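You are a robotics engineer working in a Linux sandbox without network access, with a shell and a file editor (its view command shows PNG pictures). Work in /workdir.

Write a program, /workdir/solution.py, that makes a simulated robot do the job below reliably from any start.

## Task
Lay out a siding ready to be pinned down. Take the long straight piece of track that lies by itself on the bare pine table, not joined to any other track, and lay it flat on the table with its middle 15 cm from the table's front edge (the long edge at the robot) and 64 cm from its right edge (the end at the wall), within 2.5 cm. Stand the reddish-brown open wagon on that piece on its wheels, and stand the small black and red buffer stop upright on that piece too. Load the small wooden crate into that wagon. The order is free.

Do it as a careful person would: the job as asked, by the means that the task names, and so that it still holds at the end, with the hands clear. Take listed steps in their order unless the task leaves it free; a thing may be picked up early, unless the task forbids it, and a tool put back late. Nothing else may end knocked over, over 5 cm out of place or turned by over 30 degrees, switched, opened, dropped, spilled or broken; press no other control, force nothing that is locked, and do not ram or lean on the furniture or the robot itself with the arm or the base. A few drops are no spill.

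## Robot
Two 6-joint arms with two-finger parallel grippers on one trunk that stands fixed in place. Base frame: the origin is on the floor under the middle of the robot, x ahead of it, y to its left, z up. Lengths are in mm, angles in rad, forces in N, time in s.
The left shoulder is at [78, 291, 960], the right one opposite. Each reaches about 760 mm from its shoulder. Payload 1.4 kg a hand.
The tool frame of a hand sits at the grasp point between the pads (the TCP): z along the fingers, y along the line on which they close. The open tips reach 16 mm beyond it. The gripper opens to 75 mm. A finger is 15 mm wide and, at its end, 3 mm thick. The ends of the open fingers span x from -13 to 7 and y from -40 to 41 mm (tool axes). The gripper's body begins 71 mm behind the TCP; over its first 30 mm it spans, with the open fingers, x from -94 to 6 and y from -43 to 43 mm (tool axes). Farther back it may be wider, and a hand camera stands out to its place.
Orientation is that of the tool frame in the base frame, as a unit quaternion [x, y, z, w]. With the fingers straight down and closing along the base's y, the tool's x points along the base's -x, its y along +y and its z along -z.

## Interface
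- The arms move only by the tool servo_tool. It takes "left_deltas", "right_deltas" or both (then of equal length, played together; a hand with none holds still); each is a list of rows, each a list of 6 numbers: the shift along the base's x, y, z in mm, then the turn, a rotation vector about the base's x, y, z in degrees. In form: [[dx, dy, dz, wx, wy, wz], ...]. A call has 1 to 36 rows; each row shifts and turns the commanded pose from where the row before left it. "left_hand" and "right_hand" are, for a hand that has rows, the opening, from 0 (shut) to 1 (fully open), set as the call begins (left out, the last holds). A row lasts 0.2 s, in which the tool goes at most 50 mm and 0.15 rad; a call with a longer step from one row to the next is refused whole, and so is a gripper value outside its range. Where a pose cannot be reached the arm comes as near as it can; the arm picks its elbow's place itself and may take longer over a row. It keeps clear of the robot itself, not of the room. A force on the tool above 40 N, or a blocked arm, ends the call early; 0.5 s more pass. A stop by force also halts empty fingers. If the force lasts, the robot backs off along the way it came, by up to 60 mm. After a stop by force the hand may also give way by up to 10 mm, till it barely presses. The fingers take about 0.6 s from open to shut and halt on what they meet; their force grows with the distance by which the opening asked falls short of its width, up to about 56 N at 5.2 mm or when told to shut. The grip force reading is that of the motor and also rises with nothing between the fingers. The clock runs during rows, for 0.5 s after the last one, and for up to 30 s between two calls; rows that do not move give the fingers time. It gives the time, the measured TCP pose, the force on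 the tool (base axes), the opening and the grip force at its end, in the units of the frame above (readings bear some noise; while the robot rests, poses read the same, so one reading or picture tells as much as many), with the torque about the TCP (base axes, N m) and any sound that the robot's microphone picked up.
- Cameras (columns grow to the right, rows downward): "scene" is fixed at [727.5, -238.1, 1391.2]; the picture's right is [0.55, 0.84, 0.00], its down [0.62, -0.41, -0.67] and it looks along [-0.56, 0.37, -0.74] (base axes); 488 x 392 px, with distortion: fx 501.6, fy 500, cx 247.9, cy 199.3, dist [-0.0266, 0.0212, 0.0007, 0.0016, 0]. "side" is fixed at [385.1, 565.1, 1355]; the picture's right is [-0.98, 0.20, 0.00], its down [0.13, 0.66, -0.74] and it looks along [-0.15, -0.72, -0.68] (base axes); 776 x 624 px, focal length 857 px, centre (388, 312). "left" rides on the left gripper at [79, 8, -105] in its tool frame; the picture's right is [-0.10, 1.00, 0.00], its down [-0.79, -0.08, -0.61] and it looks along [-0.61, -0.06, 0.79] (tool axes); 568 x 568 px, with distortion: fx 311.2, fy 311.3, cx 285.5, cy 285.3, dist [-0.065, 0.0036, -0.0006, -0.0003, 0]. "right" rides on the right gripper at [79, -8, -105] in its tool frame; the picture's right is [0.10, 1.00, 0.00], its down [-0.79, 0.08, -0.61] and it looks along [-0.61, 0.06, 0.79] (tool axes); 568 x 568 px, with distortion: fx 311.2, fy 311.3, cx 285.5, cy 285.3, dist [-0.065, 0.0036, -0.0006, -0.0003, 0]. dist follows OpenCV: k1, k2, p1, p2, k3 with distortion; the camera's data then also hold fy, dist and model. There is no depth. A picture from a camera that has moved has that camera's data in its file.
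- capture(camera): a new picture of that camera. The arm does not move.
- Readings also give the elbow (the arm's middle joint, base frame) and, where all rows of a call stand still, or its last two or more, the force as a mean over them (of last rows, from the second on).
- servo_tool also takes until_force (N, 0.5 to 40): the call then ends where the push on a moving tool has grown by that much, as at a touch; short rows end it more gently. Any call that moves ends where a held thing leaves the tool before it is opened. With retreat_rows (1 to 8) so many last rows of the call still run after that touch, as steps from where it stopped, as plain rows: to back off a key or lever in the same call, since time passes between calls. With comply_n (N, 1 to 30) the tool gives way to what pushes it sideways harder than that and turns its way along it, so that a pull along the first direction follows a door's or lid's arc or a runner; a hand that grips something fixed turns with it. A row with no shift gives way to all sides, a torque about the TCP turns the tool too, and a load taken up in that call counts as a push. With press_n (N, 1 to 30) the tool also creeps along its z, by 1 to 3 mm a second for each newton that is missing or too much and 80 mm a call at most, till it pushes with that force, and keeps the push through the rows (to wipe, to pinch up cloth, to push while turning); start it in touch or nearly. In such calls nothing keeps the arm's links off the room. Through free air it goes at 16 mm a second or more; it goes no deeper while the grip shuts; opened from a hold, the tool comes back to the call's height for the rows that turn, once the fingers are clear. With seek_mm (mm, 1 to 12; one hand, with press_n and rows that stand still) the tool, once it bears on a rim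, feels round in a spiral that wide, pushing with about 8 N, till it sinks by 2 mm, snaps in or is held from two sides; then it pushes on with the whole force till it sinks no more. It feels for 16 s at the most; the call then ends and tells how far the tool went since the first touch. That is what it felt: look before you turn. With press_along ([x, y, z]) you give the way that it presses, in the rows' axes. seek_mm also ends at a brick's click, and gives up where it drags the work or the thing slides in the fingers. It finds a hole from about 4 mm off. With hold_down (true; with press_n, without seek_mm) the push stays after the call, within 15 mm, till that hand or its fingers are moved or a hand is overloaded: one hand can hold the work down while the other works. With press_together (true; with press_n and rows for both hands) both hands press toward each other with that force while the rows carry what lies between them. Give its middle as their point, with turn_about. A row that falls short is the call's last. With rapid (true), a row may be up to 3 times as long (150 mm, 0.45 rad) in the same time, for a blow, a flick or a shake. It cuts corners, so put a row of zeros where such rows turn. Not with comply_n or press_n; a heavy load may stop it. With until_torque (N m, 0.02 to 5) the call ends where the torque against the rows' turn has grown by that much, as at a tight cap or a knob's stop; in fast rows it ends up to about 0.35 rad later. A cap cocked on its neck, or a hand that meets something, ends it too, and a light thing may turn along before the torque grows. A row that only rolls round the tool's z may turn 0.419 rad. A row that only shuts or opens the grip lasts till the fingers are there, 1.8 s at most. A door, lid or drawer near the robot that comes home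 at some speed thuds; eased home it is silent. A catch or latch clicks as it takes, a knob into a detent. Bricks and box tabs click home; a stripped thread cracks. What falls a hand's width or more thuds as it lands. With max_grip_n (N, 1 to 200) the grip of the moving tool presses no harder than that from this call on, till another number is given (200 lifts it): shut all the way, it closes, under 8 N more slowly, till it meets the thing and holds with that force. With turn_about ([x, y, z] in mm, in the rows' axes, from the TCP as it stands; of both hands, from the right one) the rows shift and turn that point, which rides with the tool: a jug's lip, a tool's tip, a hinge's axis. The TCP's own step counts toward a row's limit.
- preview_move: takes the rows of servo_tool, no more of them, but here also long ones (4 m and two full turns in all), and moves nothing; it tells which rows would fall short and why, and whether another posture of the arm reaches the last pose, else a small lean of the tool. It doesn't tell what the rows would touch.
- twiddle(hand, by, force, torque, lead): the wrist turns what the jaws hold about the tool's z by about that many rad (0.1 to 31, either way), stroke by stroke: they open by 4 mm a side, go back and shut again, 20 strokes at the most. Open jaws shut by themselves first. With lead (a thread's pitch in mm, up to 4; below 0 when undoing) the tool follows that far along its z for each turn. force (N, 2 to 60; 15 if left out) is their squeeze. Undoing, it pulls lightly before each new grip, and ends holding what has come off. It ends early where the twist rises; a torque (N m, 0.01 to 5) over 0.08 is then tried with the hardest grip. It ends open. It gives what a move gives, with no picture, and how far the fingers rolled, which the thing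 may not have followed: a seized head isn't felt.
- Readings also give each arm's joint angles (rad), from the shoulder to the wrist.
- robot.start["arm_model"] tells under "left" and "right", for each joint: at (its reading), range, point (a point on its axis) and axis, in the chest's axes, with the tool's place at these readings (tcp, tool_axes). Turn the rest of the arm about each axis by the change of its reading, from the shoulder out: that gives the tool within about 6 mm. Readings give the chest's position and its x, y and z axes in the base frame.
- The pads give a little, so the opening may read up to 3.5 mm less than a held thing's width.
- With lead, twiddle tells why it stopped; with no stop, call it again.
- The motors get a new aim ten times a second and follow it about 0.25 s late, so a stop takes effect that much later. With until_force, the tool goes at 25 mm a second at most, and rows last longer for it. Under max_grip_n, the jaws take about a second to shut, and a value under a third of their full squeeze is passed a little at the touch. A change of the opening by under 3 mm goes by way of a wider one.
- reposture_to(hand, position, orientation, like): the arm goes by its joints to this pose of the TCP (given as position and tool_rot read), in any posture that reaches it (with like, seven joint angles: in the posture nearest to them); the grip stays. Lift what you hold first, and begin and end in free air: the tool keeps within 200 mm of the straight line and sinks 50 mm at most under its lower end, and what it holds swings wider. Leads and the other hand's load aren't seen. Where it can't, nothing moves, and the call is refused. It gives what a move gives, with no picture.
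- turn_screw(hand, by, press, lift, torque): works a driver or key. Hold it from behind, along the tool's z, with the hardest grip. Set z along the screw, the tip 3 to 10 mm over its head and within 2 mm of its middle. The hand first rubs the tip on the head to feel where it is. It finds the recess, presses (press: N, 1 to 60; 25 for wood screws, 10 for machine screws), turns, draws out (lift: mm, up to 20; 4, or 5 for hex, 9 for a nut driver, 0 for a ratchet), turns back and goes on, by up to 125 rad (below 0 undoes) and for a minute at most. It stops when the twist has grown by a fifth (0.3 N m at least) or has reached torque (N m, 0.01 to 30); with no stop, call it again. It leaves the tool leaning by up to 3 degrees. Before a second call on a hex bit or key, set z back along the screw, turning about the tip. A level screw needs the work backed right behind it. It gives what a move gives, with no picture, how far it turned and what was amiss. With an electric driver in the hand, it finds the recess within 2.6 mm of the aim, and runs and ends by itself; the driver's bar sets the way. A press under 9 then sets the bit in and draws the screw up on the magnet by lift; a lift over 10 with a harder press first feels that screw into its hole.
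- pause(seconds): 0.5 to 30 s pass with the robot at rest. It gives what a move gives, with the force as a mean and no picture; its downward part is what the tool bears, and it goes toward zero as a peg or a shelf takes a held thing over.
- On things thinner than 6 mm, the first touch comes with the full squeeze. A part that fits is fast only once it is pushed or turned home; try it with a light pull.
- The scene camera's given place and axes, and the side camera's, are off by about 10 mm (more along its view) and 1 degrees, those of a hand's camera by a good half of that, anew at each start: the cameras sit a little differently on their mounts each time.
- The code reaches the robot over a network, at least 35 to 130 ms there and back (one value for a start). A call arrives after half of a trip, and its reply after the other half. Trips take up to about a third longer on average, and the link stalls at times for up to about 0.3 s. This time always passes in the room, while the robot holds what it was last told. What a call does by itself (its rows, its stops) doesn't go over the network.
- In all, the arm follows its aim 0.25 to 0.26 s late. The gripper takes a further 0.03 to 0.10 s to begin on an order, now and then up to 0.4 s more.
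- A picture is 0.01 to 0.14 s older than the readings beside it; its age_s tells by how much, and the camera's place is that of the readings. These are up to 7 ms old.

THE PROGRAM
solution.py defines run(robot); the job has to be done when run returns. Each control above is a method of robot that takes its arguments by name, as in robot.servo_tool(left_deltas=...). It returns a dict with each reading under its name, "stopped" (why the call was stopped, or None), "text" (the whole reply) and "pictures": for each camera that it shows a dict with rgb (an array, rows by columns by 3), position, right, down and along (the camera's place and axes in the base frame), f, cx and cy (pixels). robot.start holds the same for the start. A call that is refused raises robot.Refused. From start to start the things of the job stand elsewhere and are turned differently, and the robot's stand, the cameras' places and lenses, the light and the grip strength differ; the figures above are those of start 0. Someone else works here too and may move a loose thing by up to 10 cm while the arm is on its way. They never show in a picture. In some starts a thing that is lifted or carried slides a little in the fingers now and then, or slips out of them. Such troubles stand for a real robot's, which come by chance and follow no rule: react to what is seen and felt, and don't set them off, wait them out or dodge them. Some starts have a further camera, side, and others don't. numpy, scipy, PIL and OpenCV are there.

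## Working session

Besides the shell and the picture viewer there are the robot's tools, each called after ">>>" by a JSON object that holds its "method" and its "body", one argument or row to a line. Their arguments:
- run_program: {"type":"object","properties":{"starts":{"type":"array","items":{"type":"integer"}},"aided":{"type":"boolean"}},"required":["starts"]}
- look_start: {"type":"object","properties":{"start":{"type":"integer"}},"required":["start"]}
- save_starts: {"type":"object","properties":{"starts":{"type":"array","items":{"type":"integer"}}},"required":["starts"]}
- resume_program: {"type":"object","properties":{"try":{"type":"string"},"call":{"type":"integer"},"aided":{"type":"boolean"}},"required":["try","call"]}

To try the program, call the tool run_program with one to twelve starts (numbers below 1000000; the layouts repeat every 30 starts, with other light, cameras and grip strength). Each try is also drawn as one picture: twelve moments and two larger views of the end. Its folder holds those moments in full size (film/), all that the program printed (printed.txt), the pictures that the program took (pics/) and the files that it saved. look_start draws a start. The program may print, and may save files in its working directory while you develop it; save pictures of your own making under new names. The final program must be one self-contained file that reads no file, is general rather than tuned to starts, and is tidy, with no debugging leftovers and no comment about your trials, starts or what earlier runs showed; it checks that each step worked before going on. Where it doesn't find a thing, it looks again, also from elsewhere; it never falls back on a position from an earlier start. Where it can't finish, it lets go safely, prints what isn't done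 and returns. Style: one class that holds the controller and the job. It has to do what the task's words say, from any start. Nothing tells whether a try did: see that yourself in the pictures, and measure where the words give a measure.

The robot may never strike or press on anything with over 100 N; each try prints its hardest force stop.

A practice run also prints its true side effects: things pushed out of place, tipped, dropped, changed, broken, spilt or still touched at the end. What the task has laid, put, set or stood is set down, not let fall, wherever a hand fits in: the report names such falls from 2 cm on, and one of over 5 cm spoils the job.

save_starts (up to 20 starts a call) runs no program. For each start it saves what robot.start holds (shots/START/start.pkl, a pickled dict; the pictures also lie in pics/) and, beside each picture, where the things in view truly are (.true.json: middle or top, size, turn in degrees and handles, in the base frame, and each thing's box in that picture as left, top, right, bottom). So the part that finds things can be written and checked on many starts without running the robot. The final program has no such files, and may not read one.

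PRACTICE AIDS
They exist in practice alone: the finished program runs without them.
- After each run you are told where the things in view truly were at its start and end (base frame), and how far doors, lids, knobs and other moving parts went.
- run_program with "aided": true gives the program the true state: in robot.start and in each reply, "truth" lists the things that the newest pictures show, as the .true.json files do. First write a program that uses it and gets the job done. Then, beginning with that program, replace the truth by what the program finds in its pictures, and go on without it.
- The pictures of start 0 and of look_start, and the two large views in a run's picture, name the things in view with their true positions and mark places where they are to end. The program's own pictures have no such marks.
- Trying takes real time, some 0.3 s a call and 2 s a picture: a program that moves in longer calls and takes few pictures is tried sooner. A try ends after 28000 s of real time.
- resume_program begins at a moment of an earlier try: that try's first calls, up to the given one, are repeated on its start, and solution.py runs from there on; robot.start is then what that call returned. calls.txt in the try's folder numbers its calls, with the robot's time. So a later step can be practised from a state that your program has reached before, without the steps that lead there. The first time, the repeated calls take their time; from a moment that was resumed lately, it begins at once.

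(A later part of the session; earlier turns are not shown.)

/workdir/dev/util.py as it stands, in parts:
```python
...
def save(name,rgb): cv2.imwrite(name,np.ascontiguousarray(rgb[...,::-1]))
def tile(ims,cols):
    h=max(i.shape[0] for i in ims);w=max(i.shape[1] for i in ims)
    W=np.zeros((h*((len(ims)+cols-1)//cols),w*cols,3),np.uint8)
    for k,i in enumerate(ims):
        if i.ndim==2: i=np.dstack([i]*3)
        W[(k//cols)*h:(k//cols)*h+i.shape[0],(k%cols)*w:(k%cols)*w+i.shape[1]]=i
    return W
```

>>> {"method": "run_program", "body": {
  "starts": [1,2,5,12,17,24,26,27],
  "aided": true
}}

```text
start 1: the program ran to its end; ended at 67 s after 42 calls; force stops 0; side effects: none; picture: runs/004_start1/film.png
truly, at the start (base frame, mm): long straight track middle [410.0, -42.0, 752.0], turned -45.0 degrees; table front strip top [124.0, 336.0, 750.0], turned -45.0 degrees; open wagon middle [503.0, -17.0, 766.0], turned 81.0 degrees; buffer stop middle [391.0, 115.0, 759.0], turned 153.0 degrees; model crate middle [593.0, -50.0, 758.0], turned -41.0 degrees; brown wagon bed top [503.0, -17.0, 767.0], turned 81.0 degrees; curved track middle [521.0, 270.0, 762.0], turned -22.0 degrees; long straight track middle [256.0, 468.0, 762.0], turned -45.0 degrees
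truly, at the end (base frame, mm): long straight track middle [410.0, -42.0, 752.0], turned -45.0 degrees; table front strip top [124.0, 336.0, 750.0], turned -45.0 degrees; open wagon middle [503.0, -17.0, 766.0], turned 81.0 degrees; buffer stop middle [391.0, 115.0, 759.0], turned 153.0 degrees; model crate middle [593.0, -50.0, 758.0], turned -41.0 degrees; brown wagon bed top [503.0, -17.0, 767.0], turned 81.0 degrees; long straight track middle [256.0, 468.0, 762.0], turned -45.0 degrees; curved track middle [521.0, 270.0, 762.0], turned -22.0 degrees
truly, parts that move: speed knob turns from 0 (shut) to 270 (open) degrees: 0 at the start, 0 to 0 on the way, 0 at the end; front wheels turns from 0 (shut) to 360 (open) degrees: 0 at the start, 0 to 0 on the way, 0 at the end; front wheels turns from 0 (shut) to 360 (open) degrees: -0 at the start, -0 to -0 on the way, -0 at the end; rear wheels turns from 0 (shut) to 360 (open) degrees: -0 at the start, -0 to -0 on the way, 0 at the end; pliers handle turns from 11 (shut) to 0 (open) degrees: 11 at the start, 11 to 11 on the way, 11 at the end; front wheels turns from 0 (shut) to 360 (open) degrees: 0 at the start, 0 to 0 on the way, 0 at the end
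3.9] err [-0.7  1.8  3.3] [ 0.4 -0.7 -0.1] F [-4.4, -3.6, 0.0] gap 75.0 0.0 None []
right t 24.7 cmd [493.  -17.  873.9] err [ -1.3  -1.9 -10.5] [-0.5  0.8  0.1] F [0.6, 0.1, -1.1] gap 75.0 0.0 None []
right t 28.0 cmd [391.  115.  873.1] err [ 1.5 -1.7  3.6] [ 0.2 -0.3 -0.6] F [-4.0, -4.6, -0.4] gap 75.0 0.1 None []
right t 29.6 cmd [391.  115.  823.1] err [ -0.2  -3.8 -11. ] [-1.2  0.8 -0.7] F [6.0, 7.9, -0.2] gap 75.0 0.1 None []
right t 30.8 cmd [381.  115.  863.1] err [  0.8  -3.9 -11.5] [-1.   0.7 -0. ] F [0.1, 0.3, -2.0] gap 75.0 0.0 None []
right t 33.9 cmd [593.  -50.  862.1] err [-0.6 -0.2  2.3] [-0.3 -0.  -0.4] F [-9.5, -3.3, -1.6] gap 75.0 0.0 None []
right t 35.2 cmd [593.  -50.  812.1] err [ -3.4  -1.2 -13.8] [-0.9  1.5 -0.4] F [13.6, 5.9, -1.4] gap 75.0 0.0 None []
right t 36.5 cmd [583.  -50.  852.1] err [ 0.7 -1.5 -7.1] [-0.5  0.5 -0.1] F [0.1, -0.8, -0.5] gap 75.0 0.1 None []
right t 39.2 cmd [ 330. -100.  950.] err [ 0.1 -1.2 -2.7] [-0.1  0.6  0.2] F [4.5, 2.1, 0.2] gap 75.0 0.1 None []
right t 43.2 cmd [ 230. -430. 1000.] err [ 3.  -0.8 -1.7] [-0.2  0.  -0. ] F [2.6, -0.6, 1.8] gap 75.0 0.1 None []
left t 47.2 cmd [400.  60. 950.] err [-0.9 -0.1  1.8] [-0.2  0.3 -0.3] F [-3.9, 3.7, -1.5] gap 75.0 0.0 None []
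left t 49.1 cmd [410.  -42.  872.6] err [-1.7  1.8  3.8] [-0.2  0.5 -0.3] F [-4.4, 4.5, 0.9] gap 75.0 0.0 None []
left t 50.5 cmd [410.  -42.  822.6] err [ 2.4 -2.1  8.3] [-1.1 -0.4 -0.2] F [0.4, 0.6, 1.3] gap 75.0 0.0 None []
left t 51.7 cmd [400.  -42.  862.6] err [ -1.4   1.9 -10.5] [ 0.6  1.3 -0.3] F [-0.5, 0.6, -3.0] gap 75.0 0.0 None []
left t 53.9 cmd [503.  -17.  883.4] err [-2.2 -0.4 -3.3] [ 0.1  0.7 -0.4] F [2.1, -0.7, 0.5] gap 75.0 0.0 None []
left t 55.3 cmd [503.  -17.  833.4] err [ 0.9 -3.2  9.2] [-1.  -0.6 -0.5] F [0.1, -1.3, 1.2] gap 75.0 0.0 None []
left t 56.5 cmd [493.  -17.  873.4] err [ -1.8   3.6 -12. ] [ 0.6  1.4 -0.3] F [1.4, -0.4, -1.3] gap 75.0 0.1 None []
left t 58.7 cmd [391.  115.  859.7] err [ 2.2 -1.1 -3.8] [0.2 0.1 0. ] F [3.7, -2.6, 0.2] gap 75.0 0.0 None []
left t 60.0 cmd [391.  115.  809.7] err [ 2.3 -1.3  5.2] [-0.1 -0.6  0. ] F [-0.7, 0.4, 1.7] gap 75.0 0.0 None []
left t 61.3 cmd [381.  115.  849.7] err [-0.8  3.7 -5.8] [ 0.5  0.6 -0.1] F [0.1, 0.5, -1.9] gap 75.0 0.0 None []
left t 63.0 cmd [330. 100. 950.] err [-0.7  0.6 -5.8] [0.6 0.8 0.4] F [0.0, -0.5, -2.3] gap 75.0 0.1 None []
left t 67.0 cmd [ 230.  430. 1000.] err [ 1.4  0.6 -0.5] [ 0.2 -0.1  0.1] F [0.8, 0.0, 1.4] gap 75.0 0.2 None []

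start 2: the program ran to its end; ended at 60 s after 30 calls; force stops 0; side effects: none; picture: runs/004_start2/film.png
truly, at the start (base frame, mm): long straight track middle [410.0, -42.0, 752.0], turned -45.0 degrees; open wagon middle [598.0, -7.0, 766.0], turned 10.0 degrees; buffer stop middle [501.0, 100.0, 759.0], turned 85.0 degrees; model crate middle [548.0, -84.0, 758.0], turned -85.0 degrees; brown wagon bed top [598.0, -7.0, 767.0], turned 10.0 degrees; curved track middle [521.0, 270.0, 762.0], turned -22.0 degrees; long straight track middle [256.0, 468.0, 762.0], turned -45.0 degrees; pin hammer middle [748.0, 402.0, 768.0], turned -21.0 degrees
truly, at the end (base frame, mm): long straight track middle [410.0, -42.0, 752.0], turned -45.0 degrees; table front strip top [124.0, 336.0, 750.0], turned -45.0 degrees; open wagon middle [598.0, -7.0, 766.0], turned 10.0 degrees; buffer stop middle [501.0, 100.0, 759.0], turned 85.0 degrees; model crate middle [548.0, -84.0, 758.0], turned -85.0 degrees; brown wagon bed top [598.0, -7.0, 767.0], turned 10.0 degrees; long straight track middle [256.0, 468.0, 762.0], turned -45.0 degrees; model locomotive middle [182.0, 542.0, 791.0], turned -45.0 degrees; thin-nosed pliers middle [309.0, 659.0, 765.0], turned 17.0 degrees; pliers handle middle [307.0, 677.0, 765.0], turned to 11.0 degrees (shut 11.0, open 0.0); curved track middle [521.0, 270.0, 762.0], turned -22.0 degrees; curved track middle [57.0, 736.0, 762.0], turned -67.0 degrees
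truly, parts that move: pliers handle turns from 11 (shut) to 0 (open) degrees: 11 at the start, 11 to 11 on the way, 11 at the end; speed knob turns from 0 (shut) to 270 (open) degrees: 0 at the start, 0 to 0 on the way, 0 at the end; direction switch turns from -22 (shut) to 22 (open) degrees: -22 at the start, -22 to -22 on the way, -22 at the end
left t 3.4 cmd [ 230.  430. 1000.] err [-0.4  1.7  0. ] [ 0.   0.5 -0.1] F [1.4, -0.5, 0.3] gap 75.2 0.0 None []
right t 5.4 cmd [ 380. -260.  990.] err [-0.9  2.4 -0.2] [-0.1 -0.3 -0. ] F [-3.2, -0.4, -0.6] gap 75.2 0.1 None []
right t 7.4 cmd [ 420. -200.  980.] err [-3.6 -1.7  0.9] [0.  0.5 0.3] F [-3.1, -1.7, -1.3] gap 75.2 0.0 None []
right t 11.5 cmd [ 400. -280.  960.] err [1.1 0.8 1.9] [-0.3 -0.6  0.1] F [0.4, 0.1, 0.3] gap 75.2 0.0 None []
unreachable right [380, -60, 970]
right t 15.6 cmd [410.  -42.  859.9] err [-0.8 -1.7  3.2] [ 0.   0.1 -0.4] F [-3.7, -3.7, 0.3] gap 75.2 0.0 None []
right t 16.9 cmd [410.  -42.  809.9] err [2.6 1.6 6. ] [ 0.5 -0.5 -0.4] F [-1.0, -0.8, 0.8] gap 75.2 0.0 None []
right t 18.2 cmd [400.  -42.  849.9] err [-1.  -2.6 -5.5] [-0.3  0.5 -0. ] F [1.0, 1.0, -1.1] gap 75.2 0.0 None []
right t 24.5 cmd [548.  -84.  864.5] err [0.7 0.9 4. ] [ 0.1 -0.5  0.2] F [3.3, 1.6, 0.0] gap 75.2 0.2 None []
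right t 26.1 cmd [548.  -84.  814.5] err [-2.1  0.8  3.2] [-0.1  0.2  0.3] F [-10.5, -5.1, -0.2] gap 75.2 0.1 None []
right t 27.3 cmd [538.  -84.  854.5] err [ -1.4  -1.6 -10.3] [-0.4  1.   0. ] F [9.9, 4.3, -0.7] gap 75.2 0.1 None []
right t 29.9 cmd [ 330. -100.  950.] err [ 2.7  0.9 -3.9] [-0.4  0.1 -0.2] F [3.5, 3.1, 1.3] gap 75.2 0.0 None []
right t 33.8 cmd [ 230. -430. 1000.] err [3.  0.7 0.2] [-0.2  0.  -0. ] F [2.7, -1.0, 1.8] gap 75.2 0.1 None []
left t 37.8 cmd [400.  60. 950.] err [-0.6  0.8  5.3] [-0.3 -0.1  0.1] F [-4.3, 4.1, -1.3] gap 75.2 0.1 None []
left t 39.8 cmd [410. -42. 878.] err [1.  1.4 5.3] [-0.5  0.  -0.1] F [-4.9, 5.5, -1.5] gap 75.2 0.1 None []
left t 41.1 cmd [410. -42. 828.] err [ 2.1 -0.1  3.8] [-0.4  0.1  0.1] F [2.3, -1.9, 0.5] gap 75.2 0.1 None []
left t 42.4 cmd [400. -42. 868.] err [ -0.5   1.3 -10.6] [ 0.7  1.4 -0. ] F [1.3, -0.3, -2.9] gap 75.2 0.1 None []
left t 48.0 cmd [501.  100.  863.8] err [-1.2 -0.7 -6.2] [ 0.4  0.8 -0.4] F [-0.5, -0.5, -0.6] gap 75.2 0.1 None []
left t 49.4 cmd [501.  100.  813.8] err [ 2.5 -2.7  9.4] [-0.2 -0.8 -0.3] F [0.0, -0.8, 2.1] gap 75.2 0.1 None []
left t 50.6 cmd [491.  100.  853.8] err [ 0.3  0.2 -5.2] [ 0.3  0.5 -0.2] F [4.8, -2.3, -1.1] gap 75.2 0.1 None []
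left t 56.1 cmd [330. 100. 950.] err [ 1.1  0.7 -2.7] [0.2 0.3 0.4] F [1.0, -1.3, 0.6] gap 75.2 0.1 None []
left t 60.1 cmd [ 230.  430. 1000.] err [2.7 0.3 0.9] [ 0.2 -0.1  0.2] F [3.6, 0.1, 1.8] gap 75.2 0.1 None []

start 5: the program ran to its end; ended at 83 s after 46 calls; force stops 0; side effects: none; picture: runs/004_start5/film.png
truly, at the start (base frame, mm): long straight track middle [339.0, -42.0, 752.0], turned -45.0 degrees; open wagon middle [410.0, 51.0, 766.0], turned -77.0 degrees; buffer stop middle [235.0, 192.0, 759.0], turned -163.0 degrees; model crate middle [495.0, -76.0, 758.0], turned -135.0 degrees; brown wagon bed top [410.0, 51.0, 767.0], turned -77.0 degrees; curved track middle [450.0, 270.0, 762.0], turned -22.0 degrees; long straight track middle [185.0, 468.0, 762.0], turned -45.0 degrees
truly, at the end (base frame, mm): long straight track middle [339.0, -42.0, 752.0], turned -45.0 degrees; open wagon middle [410.0, 51.0, 766.0], turned -77.0 degrees; buffer stop middle [235.0, 192.0, 759.0], turned -163.0 degrees; model crate middle [529.0, -129.0, 758.0], turned -133.0 degrees; brown wagon bed top [410.0, 51.0, 767.0], turned -77.0 degrees; long straight track middle [185.0, 468.0, 762.0], turned -45.0 degrees; thin-nosed pliers middle [238.0, 659.0, 765.0], turned 17.0 degrees; pliers handle middle [237.0, 677.0, 765.0], turned to 11.0 degrees (shut 11.0, open 0.0); curved track middle [450.0, 270.0, 762.0], turned -22.0 degrees; pin hammer middle [677.0, 402.0, 768.0], turned -21.0 degrees; pin packet middle [454.0, 723.0, 765.0]
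truly, parts that move: pliers handle turns from 11 (shut) to 0 (open) degrees: 11 at the start, 11 to 11 on the way, 11 at the end; speed knob turns from 0 (shut) to 270 (open) degrees: 0 at the start, 0 to 0 on the way, 0 at the end; direction switch turns from -22 (shut) to 22 (open) degrees: -22 at the start, -22 to -22 on the way, -22 at the end; front wheels turns from 0 (shut) to 360 (open) degrees: 0 at the start, 0 to 0 on the way, 0 at the end; rear wheels turns from 0 (shut) to 360 (open) degrees: 0 at the start, 0 to 0 on the way, 0 at the end

right t 31.6 cmd [235.  192.  813.7] err [-0.2 -3.4 -4.5] [-0.9 -0.1 -0.7] F [2.5, 6.8, -0.2] gap 75.0 0.1 None []
right t 32.8 cmd [225.  192.  853.7] err [  0.9  -3.8 -11.7] [-1.3  0.  -0.3] F [0.8, 0.5, -1.3] gap 75.0 0.1 None []
right t 36.6 cmd [495.  -76.  863.9] err [-0.7  0.7 -7.3] [ 0.1  0.5 -0.3] F [6.7, 3.7, 0.0] gap 75.0 0.0 None []
right t 38.0 cmd [495.  -76.  813.9] err [1.5 1.2 6.1] [ 0.8 -0.8 -0.2] F [-0.3, 0.7, 0.8] gap 75.0 0.1 None []
right t 39.2 cmd [485.  -76.  853.9] err [-2.1 -0.6 -6.7] [0.1 0.3 0.1] F [3.3, 1.6, -0.8] gap 75.0 0.0 None []
right t 44.6 cmd [ 330. -100.  950.] err [ 2.9  1.7 -3.3] [0.1 0.3 0.2] F [3.3, 2.9, 0.7] gap 75.0 0.0 None []
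right t 48.6 cmd [ 230. -430. 1000.] err [ 1.4  1.8 -1.5] [-0.1  0.4 -0.3] F [3.2, -1.6, 1.3] gap 75.0 0.0 None []
left t 52.6 cmd [400.  60. 950.] err [ 2.  -2.7  5.6] [-0.4 -0.1 -0.2] F [-1.4, 1.6, -0.2] gap 75.0 0.0 None []
left t 54.6 cmd [339.  -42.  859.9] err [-0.7  0.8  6. ] [-0.5  0.1 -0.2] F [-3.8, 4.6, -0.2] gap 75.0 0.1 None []
left t 56.0 cmd [339.  -42.  809.9] err [ 1.6 -3.3  6.7] [-0.7 -0.1 -0.2] F [-0.1, 1.2, 0.2] gap 75.0 0.0 None []
left t 57.2 cmd [329.  -42.  849.9] err [ -0.   3. -10.] [ 0.8  1.1 -0.2] F [-0.2, 0.4, -2.0] gap 75.0 0.1 None []
left t 59.9 cmd [410.   51.  867.1] err [-0.8  1.8 -6. ] [ 0.3  0.5 -0.4] F [5.2, -3.2, 0.8] gap 75.0 0.1 None []
left t 61.3 cmd [410.   51.  817.1] err [2.  0.1 6.7] [-0.5 -0.9 -0.4] F [-0.8, -0.1, 1.8] gap 75.0 0.0 None []
left t 62.5 cmd [400.   51.  857.1] err [-1.6  5.5 -7.3] [ 0.5  0.7 -0.1] F [0.7, 1.6, -1.8] gap 75.0 0.1 None []
left t 66.2 cmd [235.  192.  864.7] err [-1.9 -0.4  1.3] [ 0.1  0.2 -0.1] F [3.3, -2.6, 0.0] gap 75.0 0.0 None []
left t 67.6 cmd [235.  192.  814.7] err [ 1.3 -0.8  1.8] [-0.2 -0.5 -0.1] F [-0.1, -0.3, 2.8] gap 75.0 0.0 None []
left t 68.8 cmd [225.  192.  854.7] err [-1.9  4.3 -2.4] [ 0.2  0.4 -0.2] F [0.8, 1.2, -1.4] gap 75.0 0.2 None []
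left t 73.5 cmd [495.  -76.  859.9] err [0.2 4.7 3.8] [0.2 0.2 0.6] F [-5.9, 4.6, 0.0] gap 75.0 0.1 None []
left t 74.9 cmd [495.  -76.  809.9] err [ 1.3 -0.1  3.7] [-0.6 -0.1  0.3] F [-2.9, 2.8, 1.6] gap 75.0 0.0 None []
left t 76.1 cmd [485.  -76.  849.9] err [ -0.6   2.5 -12.1] [ 0.7  1.2 -0.2] F [0.2, 0.4, -2.6] gap 75.0 0.0 None []
left t 78.9 cmd [330. 100. 950.] err [ 1.1 -5.5 -3. ] [-0.2  0.1 -0.3] F [3.3, -2.8, 0.5] gap 75.0 0.1 None []
left t 82.9 cmd [ 230.  430. 1000.] err [ 5.   3.2 -0.5] [ 0.2 -0.1  0.1] F [3.1, 0.2, 1.3] gap 75.0 0.1 None []

start 12: the program ran to its end; ended at 79 s after 42 calls; force stops 0; side effects: none; picture: runs/004_start12/film.png
truly, at the start (base frame, mm): long straight track middle [339.0, 28.0, 752.0], turned -45.0 degrees; open wagon middle [501.0, 2.0, 766.0], turned 111.0 degrees; buffer stop middle [346.0, 165.0, 759.0], turned -106.0 degrees; model crate middle [530.0, 84.0, 758.0], turned -151.0 degrees; brown wagon bed top [501.0, 2.0, 767.0], turned 111.0 degrees; curved track middle [450.0, 341.0, 762.0], turned -22.0 degrees; long straight track middle [185.0, 539.0, 762.0], turned -45.0 degrees
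truly, at the end (base frame, mm): long straight track middle [339.0, 28.0, 752.0], turned -45.0 degrees; open wagon middle [501.0, 2.0, 766.0], turned 111.0 degrees; buffer stop middle [346.0, 165.0, 759.0], turned -106.0 degrees; model crate middle [530.0, 84.0, 758.0], turned -151.0 degrees; brown wagon bed top [501.0, 2.0, 767.0], turned 111.0 degrees; long straight track middle [185.0, 539.0, 762.0], turned -45.0 degrees; model locomotive middle [111.0, 613.0, 791.0], turned -45.0 degrees; curved track middle [450.0, 341.0, 762.0], turned -22.0 degrees; pin hammer middle [677.0, 473.0, 768.0], turned -21.0 degrees
truly, parts that move: speed knob turns from 0 (shut) to 270 (open) degrees: 0 at the start, 0 to 0 on the way, 0 at the end; rear wheels turns from 0 (shut) to 360 (open) degrees: 0 at the start, 0 to 0 on the way, 0 at the end; direction switch turns from -22 (shut) to 22 (open) degrees: -22 at the start, -22 to -22 on the way, -22 at the end
 26.9 cmd [501.    2.  820.5] err [0.6 1.9 4. ] [ 0.2 -0.6 -0. ] F [-6.2, -2.8, -0.7] gap 75.0 0.2 None []
right t 28.2 cmd [491.    2.  860.5] err [ -1.6  -4.3 -10.7] [-1.   1.1  0.2] F [1.3, -0.1, -1.9] gap 75.0 0.1 None []
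right t 30.9 cmd [346. 165. 875.] err [-0.7 -2.6 -9. ] [-0.8  0.7 -0.3] F [0.0, 1.9, -0.9] gap 75.0 0.0 None []
right t 32.4 cmd [346. 165. 825.] err [ 2.7  2.4 11.3] [ 0.8 -0.5 -0.3] F [-0.5, 0.2, 2.9] gap 75.0 0.1 None []
right t 33.7 cmd [336. 165. 865.] err [  1.6  -3.2 -11.5] [-0.9  0.7  0.1] F [-2.2, -2.8, -2.5] gap 75.0 0.0 None []
right t 36.8 cmd [ 330. -100.  950.] err [ 0.1  2.6 -2.4] [0.1 0.3 0.4] F [-2.0, -1.0, -0.7] gap 75.0 0.1 None []
right t 40.8 cmd [ 230. -430. 1000.] err [ 2.3 -0.5  1. ] [-0.2 -0.3 -0.1] F [1.5, -0.9, 0.9] gap 75.0 0.0 None []
left t 44.8 cmd [400.  60. 950.] err [-1.4  1.   3. ] [-0.4  0.2 -0.3] F [-4.5, 2.6, -1.2] gap 75.0 0.0 None []
left t 46.8 cmd [339.   28.  868.2] err [ 1.5 -0.8  3.5] [-0.3 -0.  -0.2] F [5.2, -3.6, 1.4] gap 75.0 0.1 None []
left t 48.2 cmd [339.   28.  818.2] err [ 1.4 -1.3  5.2] [-0.6 -0.4 -0. ] F [-1.0, 0.8, 1.0] gap 75.0 0.0 None []
left t 49.5 cmd [329.   28.  858.2] err [-1.8  1.9 -6.4] [ 0.6  0.9 -0.2] F [0.8, -1.0, -1.4] gap 75.0 0.0 None []
left t 52.1 cmd [501.    2.  884.2] err [-0.2 -0.3  4.5] [ 0.2 -0.6  0.1] F [-6.7, 4.7, -1.3] gap 75.0 0.1 None []
left t 53.5 cmd [501.    2.  834.2] err [3.1 1.4 6.6] [-0.5 -0.5  0.2] F [-6.6, 4.4, -0.5] gap 75.0 0.0 None []
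left t 54.8 cmd [491.    2.  874.2] err [ -1.7   3.6 -10.1] [ 0.6  1.3 -0.3] F [1.1, -2.1, -1.9] gap 75.0 0.1 None []
left t 61.3 cmd [346.  165.  870.3] err [-0.7 -1.4 -1.8] [ 0.1  0.5 -0.3] F [3.9, -0.9, -1.2] gap 75.0 0.1 None []
left t 62.7 cmd [346.  165.  820.3] err [ 1.2 -1.7  3.7] [-0.2 -0.5 -0.3] F [0.2, 0.2, 1.4] gap 75.0 0.0 None []
left t 64.0 cmd [336.  165.  860.3] err [-3.1  0.5 -4.8] [ 0.1  0.6 -0.1] F [0.2, 0.3, -1.2] gap 75.0 0.0 None []
left t 68.5 cmd [530.   84.  858.3] err [-0.7  0.8  4.7] [-0.7 -0.4  0.6] F [-7.0, 3.6, -1.6] gap 75.0 0.0 None []
left t 69.9 cmd [530.   84.  808.3] err [0.1 0.1 4.4] [ 0.1 -0.7  0.1] F [-7.8, 2.2, 0.5] gap 75.0 0.0 None []
left t 71.2 cmd [520.   84.  848.3] err [ -2.7   3.  -10.4] [ 0.7  1.2 -0. ] F [-1.5, 0.2, -1.9] gap 75.0 0.0 None []
left t 74.4 cmd [330. 100. 950.] err [ 2.2  2.4 -2. ] [0.4 0.5 0.4] F [4.0, -2.4, 1.5] gap 75.0 0.0 None []
left t 78.4 cmd [ 230.  430. 1000.] err [ 2.7  1.3 -0.7] [0.2 0.  0.3] F [2.0, 1.4, 0.6] gap 75.0 0.1 None []

start 17: the program crashed; ended at 54 s after 32 calls; force stops 0; side effects: none; picture: runs/004_start17/film.png
truly, at the start (base frame, mm): long straight track middle [339.0, -42.0, 752.0], turned -45.0 degrees; open wagon middle [403.0, 74.0, 766.0], turned -89.0 degrees; buffer stop middle [296.0, 81.0, 759.0], turned -157.0 degrees; model crate middle [527.0, 12.0, 758.0], turned -51.0 degrees; brown wagon bed top [403.0, 74.0, 767.0], turned -89.0 degrees; curved track middle [450.0, 270.0, 762.0], turned -22.0 degrees; long straight track middle [185.0, 468.0, 762.0], turned -45.0 degrees
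truly, at the end (base frame, mm): long straight track middle [339.0, -42.0, 752.0], turned -45.0 degrees; open wagon middle [403.0, 74.0, 766.0], turned -89.0 degrees; buffer stop middle [296.0, 81.0, 759.0], turned -157.0 degrees; model crate middle [527.0, 12.0, 758.0], turned -51.0 degrees; brown wagon bed top [403.0, 74.0, 767.0], turned -89.0 degrees; front wheels middle [403.0, 55.0, 756.0], turned to 0.0 degrees (shut 0.0, open 360.0); rear wheels middle [403.0, 93.0, 756.0], turned to 0.0 degrees (shut 0.0, open 360.0); curved track middle [450.0, 270.0, 762.0], turned -22.0 degrees; track tester middle [718.0, -39.0, 758.0], turned -31.0 degrees
truly, parts that move: speed knob turns from 0 (shut) to 270 (open) degrees: 0 at the start, 0 to 0 on the way, 0 at the end; direction switch turns from -22 (shut) to 22 (open) degrees: -22 at the start, -22 to -22 on the way, -22 at the end; rear wheels turns from 0 (shut) to 360 (open) degrees: 0 at the start, 0 to 0 on the way, 0 at the end; front wheels turns from 0 (shut) to 360 (open) degrees: 0 at the start, 0 to 0 on the way, 0 at the end
.2] gap 75.0 0.1 None []
right t 29.6 cmd [296.   81.  858.8] err [ 1.6 -0.7 -5.3] [-1.   0.2 -0.4] F [5.3, 7.7, 0.9] gap 75.0 0.1 None []
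right t 31.0 cmd [296.   81.  808.8] err [4.2 3.5 8.6] [ 0.7 -1.  -0.4] F [-0.7, -0.2, 2.1] gap 75.0 0.1 None []
right t 32.3 cmd [286.   81.  848.8] err [ 1.3 -3.4 -9.3] [-1.3  0.3 -0. ] F [0.8, -1.8, -1.8] gap 75.0 0.0 None []
right t 35.3 cmd [527.   12.  869.7] err [ 4.1 -0.6  5.8] [ 0.2 -0.7 -0.6] F [-1.9, -1.0, -0.5] gap 75.0 0.0 None []
right t 36.7 cmd [527.   12.  819.7] err [ -1.6  -0.9 -10.3] [-0.7  0.7 -0.3] F [7.2, 4.4, -1.5] gap 75.0 0.1 None []
right t 38.2 cmd [517.   12.  859.7] err [-1.4 -1.5 -9.9] [-0.7  0.9 -0.1] F [5.1, 3.5, -0.5] gap 75.0 0.1 None []
right t 40.6 cmd [ 330. -100.  950.] err [ 0.2 -0.5 -4.5] [-0.1  0.2  0. ] F [2.8, 1.7, 0.6] gap 75.0 0.1 None []
right t 44.6 cmd [ 230. -430. 1000.] err [ 1.4 -1.6 -0.4] [-0.3  0.1 -0.1] F [2.6, -1.5, 1.1] gap 75.0 0.1 None []
left t 48.6 cmd [400.  60. 950.] err [-1.1  0.  -0.2] [-0.2  0.1 -0.2] F [-4.3, 2.5, -2.3] gap 75.0 0.0 None []
left t 50.6 cmd [339.  -42.  862.6] err [1.3 0.6 0.8] [-0.3 -0.1 -0. ] F [-4.7, 6.3, -1.3] gap 75.0 0.1 None []
left t 52.0 cmd [339.  -42.  812.6] err [ 1.7 -0.   6. ] [-0.9 -0.4  0.1] F [0.8, 0.1, 1.2] gap 75.0 0.0 None []
left t 53.3 cmd [329.  -42.  852.6] err [-0.8  5.2 -8. ] [ 0.7  0.8 -0.1] F [0.2, -0.3, -1.0] gap 75.0 0.0 None []
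Traceback (most recent call last):
  File "solution.py", line 124, in run
    e.jmove(h, p + [0, 0, 50], e.reach(h, p + [0, 0, 50], t['yaw'] + 90 * k))
    ~~~~~~~^^^^^^^^^^^^^^^^^^^^^^^^^^^^^^^^^^^^^^^^^^^^^^^^^^^^^^^^^^^^^^^^^^
  File "solution.py", line 91, in jmove
    for i in range(0, len(rows), 36): s.servo(h, rows[i:i + 36], **kw)
                                      ~~~~~~~^^^^^^^^^^^^^^^^^^^^^^^^^
  File "solution.py", line 18, in servo
    s.last = s.r.servo_tool(**{h + '_deltas': [list(map(float, r)) for r in rows]}, **kw)
             ~~~~~~~~~~~~~~^^^^^^^^^^^^^^^^^^^^^^^^^^^^^^^^^^^^^^^^^^^^^^^^^^^^^^^^^^^^^^
Refused: row 1 steps farther than a row can; nothing moved

start 24: the program ran to its end; ended at 81 s after 46 calls; force stops 0; side effects: none; picture: runs/004_start24/film.png
truly, at the start (base frame, mm): long straight track middle [375.0, -78.0, 752.0], turned -45.0 degrees; open wagon middle [458.0, -74.0, 766.0], turned -142.0 degrees; buffer stop middle [405.0, 13.0, 759.0], turned 2.0 degrees; model crate middle [446.0, -21.0, 758.0], turned 150.0 degrees; brown wagon bed top [458.0, -74.0, 767.0], turned -142.0 degrees; curved track middle [486.0, 235.0, 762.0], turned -22.0 degrees; long straight track middle [221.0, 433.0, 762.0], turned -45.0 degrees
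truly, at the end (base frame, mm): long straight track middle [375.0, -78.0, 752.0], turned -45.0 degrees; open wagon middle [458.0, -74.0, 766.0], turned -142.0 degrees; buffer stop middle [405.0, 13.0, 759.0], turned 2.0 degrees; model crate middle [446.0, -21.0, 758.0], turned 150.0 degrees; brown wagon bed top [458.0, -74.0, 767.0], turned -142.0 degrees; long straight track middle [221.0, 433.0, 762.0], turned -45.0 degrees; model locomotive middle [146.0, 507.0, 791.0], turned -45.0 degrees; pliers handle middle [272.0, 641.0, 765.0], turned to 11.0 degrees (shut 11.0, open 0.0); curved track middle [486.0, 235.0, 762.0], turned -22.0 degrees; curved track middle [22.0, 701.0, 762.0], turned -67.0 degrees
truly, parts that move: speed knob turns from 0 (shut) to 270 (open) degrees: 0 at the start, 0 to 0 on the way, 0 at the end; direction switch turns from -22 (shut) to 22 (open) degrees: -22 at the start, -22 to -22 on the way, -22 at the end; pliers handle turns from 11 (shut) to 0 (open) degrees: 11 at the start, 11 to 11 on the way, 11 at the end; front wheels turns from 0 (shut) to 360 (open) degrees: 0 at the start, 0 to 0 on the way, 0 at the end; rear wheels turns from 0 (shut) to 360 (open) degrees: 0 at the start, 0 to 0 on the way, 0 at the end
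t 30.9 cmd [405.   13.  817.1] err [1.8 1.4 6.6] [ 0.7 -0.7 -0.1] F [0.9, 1.5, 1.8] gap 75.0 0.0 None []
right t 32.2 cmd [395.   13.  857.1] err [-1.5 -3.8 -9.9] [-0.8  1.1  0.1] F [0.2, -1.3, -1.8] gap 75.0 0.0 None []
right t 35.9 cmd [446.  -21.  858.8] err [-2.2 -0.1 -6.2] [-0.8  0.4 -0.1] F [2.2, 2.8, -0.7] gap 75.0 0.0 None []
right t 37.5 cmd [446.  -21.  808.8] err [ 1.1 -0.5  4.1] [ 0.2 -0.1  0. ] F [-5.8, -4.6, 0.3] gap 75.0 0.1 None []
right t 38.9 cmd [436.  -21.  848.8] err [-1.  -2.1 -7. ] [-0.4  0.7  0.1] F [7.4, 5.5, -1.4] gap 75.0 0.0 None []
right t 41.7 cmd [ 330. -100.  950.] err [-0.6  1.9 -2.7] [-0.2  0.2  0.6] F [3.6, 3.5, 1.2] gap 75.0 0.1 None []
right t 45.7 cmd [ 230. -430. 1000.] err [ 1.9 -0.3 -1.2] [-0.2  0.  -0.1] F [3.3, -1.0, 1.5] gap 75.0 0.1 None []
left t 49.7 cmd [400.  60. 950.] err [0.5 1.1 2.7] [-0.3 -0.2 -0.2] F [0.2, -0.6, 1.0] gap 75.0 0.1 None []
left t 51.9 cmd [375.  -78.  860.2] err [1.7 2.2 5.4] [-0.5 -0.1 -0.4] F [-2.9, 2.4, 0.1] gap 75.0 0.1 None []
left t 53.3 cmd [375.  -78.  810.2] err [ 1.9 -0.4  9.1] [-0.9 -0.4 -0.2] F [0.1, -0.1, 1.3] gap 75.0 0.1 None []
left t 54.7 cmd [365.  -78.  850.2] err [ -2.    4.1 -10.2] [ 0.8  1.1 -0.4] F [-0.1, 0.6, -1.7] gap 75.0 0.0 None []
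left t 56.5 cmd [458.  -74.  866.3] err [-1.7  0.9 -6.8] [0.7 0.7 0.3] F [3.9, -3.2, -0.3] gap 75.0 0.1 None []
left t 58.3 cmd [458.  -74.  816.3] err [ 1.  -1.4  5.3] [-1.  -0.5  0.2] F [1.4, -1.6, 0.5] gap 75.0 0.1 None []
left t 59.6 cmd [448.  -74.  856.3] err [ 0.7  0.9 -2.1] [-0.2  0.2 -0. ] F [-1.6, 1.2, -1.1] gap 75.0 0.1 None []
left t 62.8 cmd [405.   13.  869.8] err [-0.2 -0.9 -6.3] [-0.   0.7 -0.9] F [5.2, -4.6, 0.1] gap 75.0 0.0 None []
left t 64.2 cmd [405.   13.  819.8] err [ 2.3 -2.6  7.8] [-0.8 -0.5 -0.6] F [-2.7, 1.3, 0.2] gap 75.0 0.1 None []
left t 65.5 cmd [395.   13.  859.8] err [-0.9  2.2 -6.9] [ 0.4  1.2 -0.3] F [1.5, -0.9, -1.6] gap 75.0 0.1 None []
left t 69.0 cmd [446.  -21.  859.7] err [-0.3 -0.5  4.2] [-0.2 -0.3 -0.3] F [-6.1, 2.6, -1.6] gap 75.0 0.1 None []
left t 70.4 cmd [446.  -21.  809.7] err [ 1.4 -0.9  6.2] [-0.6 -0.9 -0.3] F [0.5, -0.5, 1.1] gap 75.0 0.0 None []
left t 71.7 cmd [436.  -21.  849.7] err [ -0.3   4.5 -10. ] [ 0.8  1.  -0.1] F [-2.0, -0.1, -1.8] gap 75.0 0.1 None []
left t 76.7 cmd [330. 100. 950.] err [ 1.4 -0.7 -3.2] [0.1 0.3 0.2] F [4.5, -2.5, 1.2] gap 75.0 0.0 None []
left t 80.7 cmd [ 230.  430. 1000.] err [ 3.   2.5 -0.2] [ 0.2 -0.1 -0.2] F [3.0, 1.3, 1.3] gap 75.0 0.1 None []

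start 26: the program crashed; ended at 71 s after 38 calls; force stops 0; side effects: none; picture: runs/004_start26/film.png
truly, at the start (base frame, mm): long straight track middle [339.0, -42.0, 752.0], turned -45.0 degrees; open wagon middle [470.0, -18.0, 766.0], turned -147.0 degrees; buffer stop middle [441.0, 29.0, 759.0], turned -41.0 degrees; model crate middle [397.0, -13.0, 758.0], turned -139.0 degrees; brown wagon bed top [470.0, -18.0, 767.0], turned -147.0 degrees; curved track middle [451.0, 270.0, 762.0], turned -22.0 degrees; speed knob middle [747.0, -218.0, 804.0], turned to 0.0 degrees (shut 0.0, open 270.0); long straight track middle [185.0, 468.0, 762.0], turned -45.0 degrees; track tester middle [718.0, -39.0, 758.0], turned -31.0 degrees
truly, at the end (base frame, mm): long straight track middle [386.0, -107.0, 752.0], turned -45.0 degrees; open wagon middle [470.0, -18.0, 766.0], turned -147.0 degrees; buffer stop middle [441.0, 29.0, 759.0], turned -41.0 degrees; model crate middle [397.0, -13.0, 758.0], turned -139.0 degrees; brown wagon bed top [470.0, -18.0, 767.0], turned -147.0 degrees; track tester middle [718.0, -39.0, 758.0], turned -31.0 degrees; curved track middle [451.0, 270.0, 762.0], turned -22.0 degrees; train controller middle [764.0, -226.0, 773.0], turned -45.0 degrees; track lead middle [835.0, 31.0, 756.0]
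truly, parts that move: speed knob turns from 0 (shut) to 270 (open) degrees: 0 at the start, 0 to 0 on the way, 0 at the end; direction switch turns from -22 (shut) to 22 (open) degrees: -22 at the start, -22 to -22 on the way, -22 at the end; pliers handle turns from 11 (shut) to 0 (open) degrees: 11 at the start, 11 to 11 on the way, 11 at the end
-0.2, -2.0] gap 75.0 0.1 None []
right t 47.7 cmd [397.  -13.  863.8] err [-2.3 -0.3 -7.1] [-0.6  0.9  0.7] F [-1.7, 0.1, -2.3] gap 75.0 0.1 None []
right t 49.1 cmd [397.  -13.  813.8] err [1.9 2.3 4.4] [ 0.6 -0.5  0.6] F [0.4, 0.5, 1.9] gap 75.0 0.0 None []
right t 50.5 cmd [387.  -13.  853.8] err [-0.2 -3.8 -9.7] [-0.8  1.1  0.1] F [0.7, -0.5, -1.5] gap 75.0 0.2 None []
right t 52.7 cmd [ 330. -100.  950.] err [ 1.   2.1 -4.6] [-0.2  0.3  0.4] F [3.2, 3.4, 0.8] gap 75.0 0.0 None []
right t 56.7 cmd [ 230. -430. 1000.] err [ 3.  -0.8 -1. ] [-0.  -0.1 -0.1] F [2.0, -1.5, 0.9] gap 75.0 0.1 None []
left t 60.7 cmd [400.  60. 950.] err [0.2 0.  2.9] [-0.4 -0.2 -0. ] F [-5.3, 3.5, -2.1] gap 75.0 0.0 None []
left t 62.7 cmd [339.  -42.  873.4] err [-0.7  1.   2.5] [-0.4  0.2 -0. ] F [-3.5, 4.7, -1.4] gap 75.0 0.1 None []
left t 64.1 cmd [339.  -42.  823.4] err [ 1.2 -1.6  4.9] [-0.8 -0.2  0.1] F [0.2, 0.0, -0.4] gap 75.0 0.1 None []
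left t 65.5 cmd [329.  -42.  863.4] err [-0.3  2.4 -8.1] [0.5 0.9 0.1] F [3.5, -3.4, -1.3] gap 75.0 0.0 None []
left t 67.6 cmd [470.  -18.  880.6] err [-0.2  0.1  4. ] [-0.  -0.3  0.2] F [-4.8, 3.6, -0.5] gap 75.0 0.1 None []
left t 69.0 cmd [470.  -18.  830.6] err [-0.2 -0.5  1. ] [ 0.2 -0.1  0.2] F [2.3, -3.1, 0.2] gap 75.0 0.1 None []
left t 70.4 cmd [460.  -18.  870.6] err [  0.    3.3 -10.2] [0.9 0.9 0. ] F [-1.7, 1.5, -2.3] gap 75.0 0.1 None []
Traceback (most recent call last):
  File "solution.py", line 124, in run
    e.jmove(h, p + [0, 0, 50], e.reach(h, p + [0, 0, 50], t['yaw'] + 90 * k))
    ~~~~~~~^^^^^^^^^^^^^^^^^^^^^^^^^^^^^^^^^^^^^^^^^^^^^^^^^^^^^^^^^^^^^^^^^^
  File "solution.py", line 91, in jmove
    for i in range(0, len(rows), 36): s.servo(h, rows[i:i + 36], **kw)
                                      ~~~~~~~^^^^^^^^^^^^^^^^^^^^^^^^^
  File "solution.py", line 18, in servo
    s.last = s.r.servo_tool(**{h + '_deltas': [list(map(float, r)) for r in rows]}, **kw)
             ~~~~~~~~~~~~~~^^^^^^^^^^^^^^^^^^^^^^^^^^^^^^^^^^^^^^^^^^^^^^^^^^^^^^^^^^^^^^
Refused: row 1 steps farther than a row can; nothing moved

start 27: the program crashed; ended at 58 s after 32 calls; force stops 0; side effects: none; picture: runs/004_start27/film.png
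truly, at the start (base frame, mm): long straight track middle [304.0, -7.0, 752.0], turned -45.0 degrees; open wagon middle [416.0, 66.0, 766.0], turned -179.0 degrees; buffer stop middle [327.0, 54.0, 759.0], turned -135.0 degrees; model crate middle [389.0, -25.0, 758.0], turned 65.0 degrees; brown wagon bed top [416.0, 66.0, 767.0], turned -179.0 degrees; curved track middle [415.0, 305.0, 762.0], turned -22.0 degrees; pin hammer middle [642.0, 437.0, 768.0], turned -21.0 degrees; long straight track middle [150.0, 503.0, 762.0], turned -45.0 degrees; track tester middle [682.0, -4.0, 758.0], turned -31.0 degrees; speed knob middle [712.0, -183.0, 804.0], turned to 0.0 degrees (shut 0.0, open 270.0); power track middle [742.0, 294.0, 764.0], turned 22.0 degrees; train controller middle [728.0, -191.0, 773.0], turned -45.0 degrees
truly, at the end (base frame, mm): long straight track middle [304.0, -7.0, 752.0], turned -45.0 degrees; open wagon middle [416.0, 66.0, 766.0], turned -179.0 degrees; buffer stop middle [327.0, 54.0, 759.0], turned -135.0 degrees; model crate middle [389.0, -25.0, 758.0], turned 65.0 degrees; brown wagon bed top [416.0, 66.0, 767.0], turned -179.0 degrees; curved track middle [415.0, 305.0, 762.0], turned -22.0 degrees; track tester middle [682.0, -4.0, 758.0], turned -31.0 degrees
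truly, parts that move: speed knob turns from 0 (shut) to 270 (open) degrees: 0 at the start, 0 to 0 on the way, 0 at the end; direction switch turns from -22 (shut) to 22 (open) degrees: -22 at the start, -22 to -22 on the way, -22 at the end; pliers handle turns from 11 (shut) to 0 (open) degrees: 11 at the start, 11 to 11 on the way, 11 at the end
0.   0. ] F [8.2, 8.7, 0.0] gap 75.0 0.0 None []
right t 28.7 cmd [327.  54. 871.] err [-0.2 -3.9 -5.4] [-0.8  0.4 -0.4] F [4.2, 6.1, 0.6] gap 75.0 0.0 None []
right t 30.1 cmd [327.  54. 821.] err [ 1.8 -1.1  6. ] [ 0.3 -0.5 -0.4] F [1.4, 1.5, 1.3] gap 75.0 0.1 None []
right t 31.3 cmd [317.  54. 861.] err [ 0.3 -4.4 -9.9] [-1.   0.6  0. ] F [0.2, -0.2, -2.1] gap 75.0 0.0 None []
right t 37.4 cmd [389. -25. 868.] err [-2.   0.3 -5.1] [-0.8  0.6 -0.2] F [3.7, 3.4, 0.2] gap 75.0 0.1 None []
right t 38.8 cmd [389. -25. 818.] err [0.5 2.8 6.2] [ 0.4 -0.4 -0.3] F [-0.1, 0.4, 1.6] gap 75.0 0.1 None []
right t 40.0 cmd [379. -25. 858.] err [ 0.1 -1.6 -6.7] [-0.8  0.6 -0.2] F [2.4, 1.3, -2.3] gap 75.0 0.1 None []
right t 45.6 cmd [ 330. -100.  950.] err [-1.1  0.1 -5. ] [-0.5  0.6  0.3] F [1.8, 1.7, -2.1] gap 75.0 0.1 None []
right t 49.6 cmd [ 230. -430. 1000.] err [ 2.  -0.9 -1.1] [-0.2  0.  -0.2] F [2.3, -1.1, 0.6] gap 75.0 0.0 None []
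left t 53.6 cmd [400.  60. 950.] err [-1.4  0.5  4.8] [-0.4 -0.1 -0.1] F [-4.6, 3.8, -1.7] gap 75.0 0.0 None []
left t 55.5 cmd [304.   -7.  870.2] err [-1.7  2.1 -2. ] [ 0.2  0.9 -0. ] F [-0.1, 1.8, 0.0] gap 75.0 0.0 None []
left t 57.0 cmd [304.   -7.  820.2] err [ 0.7 -0.9  6.5] [-0.7  0.1 -0. ] F [0.9, 0.3, 2.8] gap 75.0 0.1 None []
left t 58.2 cmd [294.   -7.  860.2] err [-1.6  4.2 -6.6] [ 0.7  1.1 -0.2] F [1.4, 1.2, -1.0] gap 75.0 0.0 None []
Traceback (most recent call last):
  File "solution.py", line 124, in run
    e.jmove(h, p + [0, 0, 50], e.reach(h, p + [0, 0, 50], t['yaw'] + 90 * k))
    ~~~~~~~^^^^^^^^^^^^^^^^^^^^^^^^^^^^^^^^^^^^^^^^^^^^^^^^^^^^^^^^^^^^^^^^^^
  File "solution.py", line 91, in jmove
    for i in range(0, len(rows), 36): s.servo(h, rows[i:i + 36], **kw)
                                      ~~~~~~~^^^^^^^^^^^^^^^^^^^^^^^^^
  File "solution.py", line 18, in servo
    s.last = s.r.servo_tool(**{h + '_deltas': [list(map(float, r)) for r in rows]}, **kw)
             ~~~~~~~~~~~~~~^^^^^^^^^^^^^^^^^^^^^^^^^^^^^^^^^^^^^^^^^^^^^^^^^^^^^^^^^^^^^^
Refused: row 1 steps farther than a row can; nothing moved
```

```bash
cd /workdir/dev; cat >> util.py <<'E'
def loadcaps(run):
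    L=pickle.load(open(f'/workdir/runs/{run}/log.pkl','rb'))
    out=[];last=L[0][2]
    for l in L:
        if l[0]=='servo': last=l[2]
        if l[0]=='cap':
            c,tag=l[1]; out.append(dict(cam=c,tag=tag,pic=l[2]['pictures'][c],truth=l[2].get('truth'),read=last))
    return L[0][2],out
RUNS=['003_start0']+['004_start%d'%i for i in (1,2,5,12,17,24,26,27)]
E
python3 - <<'E'
from util import *
ims=[]
for run in RUNS[1:]:
    st,C=loadcaps(run)
    cs=[c for c in C if c['tag']=='model crate']
    if not cs: continue
    c=cs[0]; im=c['pic']['rgb'][:340,100:470]
    f=cv2.GaussianBlur(im.astype(np.float32),(0,0),0.8)+4
    r=np.log(f[...,0]/f[...,1]); b=np.log(f[...,2]/f[...,1])
    print(run,[ (c['cam'][0],c['tag'][:4]) for c in C][:5],len(C),np.median(im.reshape(-1,3),0),np.median(r),np.median(b))
    ims+= [im,np.uint8(np.clip(128+(r-np.median(r))*300,0,255)),np.uint8(np.clip(60+(b-np.median(b))*200,0,255))]
save('../m.png',tile(ims[:24],6))
E
```

```text
004_start1 [('r', 'corn'), ('r', 'corn'), ('r', 'corn'), ('r', 'long'), ('r', 'open')] 12 [201. 147.  57.] 0.3005175 -0.8865438
004_start2 [('r', 'corn'), ('r', 'corn'), ('r', 'corn'), ('r', 'long'), ('r', 'mode')] 9 [184. 128.  45.] 0.35135412 -0.9711027
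004_start5 [('r', 'corn'), ('r', 'corn'), ('r', 'corn'), ('r', 'long'), ('r', 'open')] 13 [185. 126.  47.] 0.37226486 -0.90443426
004_start12 [('r', 'corn'), ('r', 'corn'), ('r', 'corn'), ('r', 'long'), ('r', 'open')] 12 [184. 134.  51.] 0.3220423 -0.86441565
004_start17 [('r', 'corn'), ('r', 'corn'), ('r', 'corn'), ('r', 'long'), ('r', 'open')] 9 [170. 130.  47.] 0.30312267 -0.93053055
004_start24 [('r', 'corn'), ('r', 'corn'), ('r', 'corn'), ('r', 'long'), ('r', 'open')] 13 [131.  95.  41.] 0.28641415 -0.7519503
004_start26 [('r', 'corn'), ('r', 'corn'), ('r', 'corn'), ('r', 'long'), ('r', 'open')] 10 [133.  99.  41.] 0.27550805 -0.77795565
004_start27 [('r', 'corn'), ('r', 'corn'), ('r', 'corn'), ('r', 'long'), ('r', 'open')] 9 [172. 128.  48.] 0.30317533 -0.88408864
```

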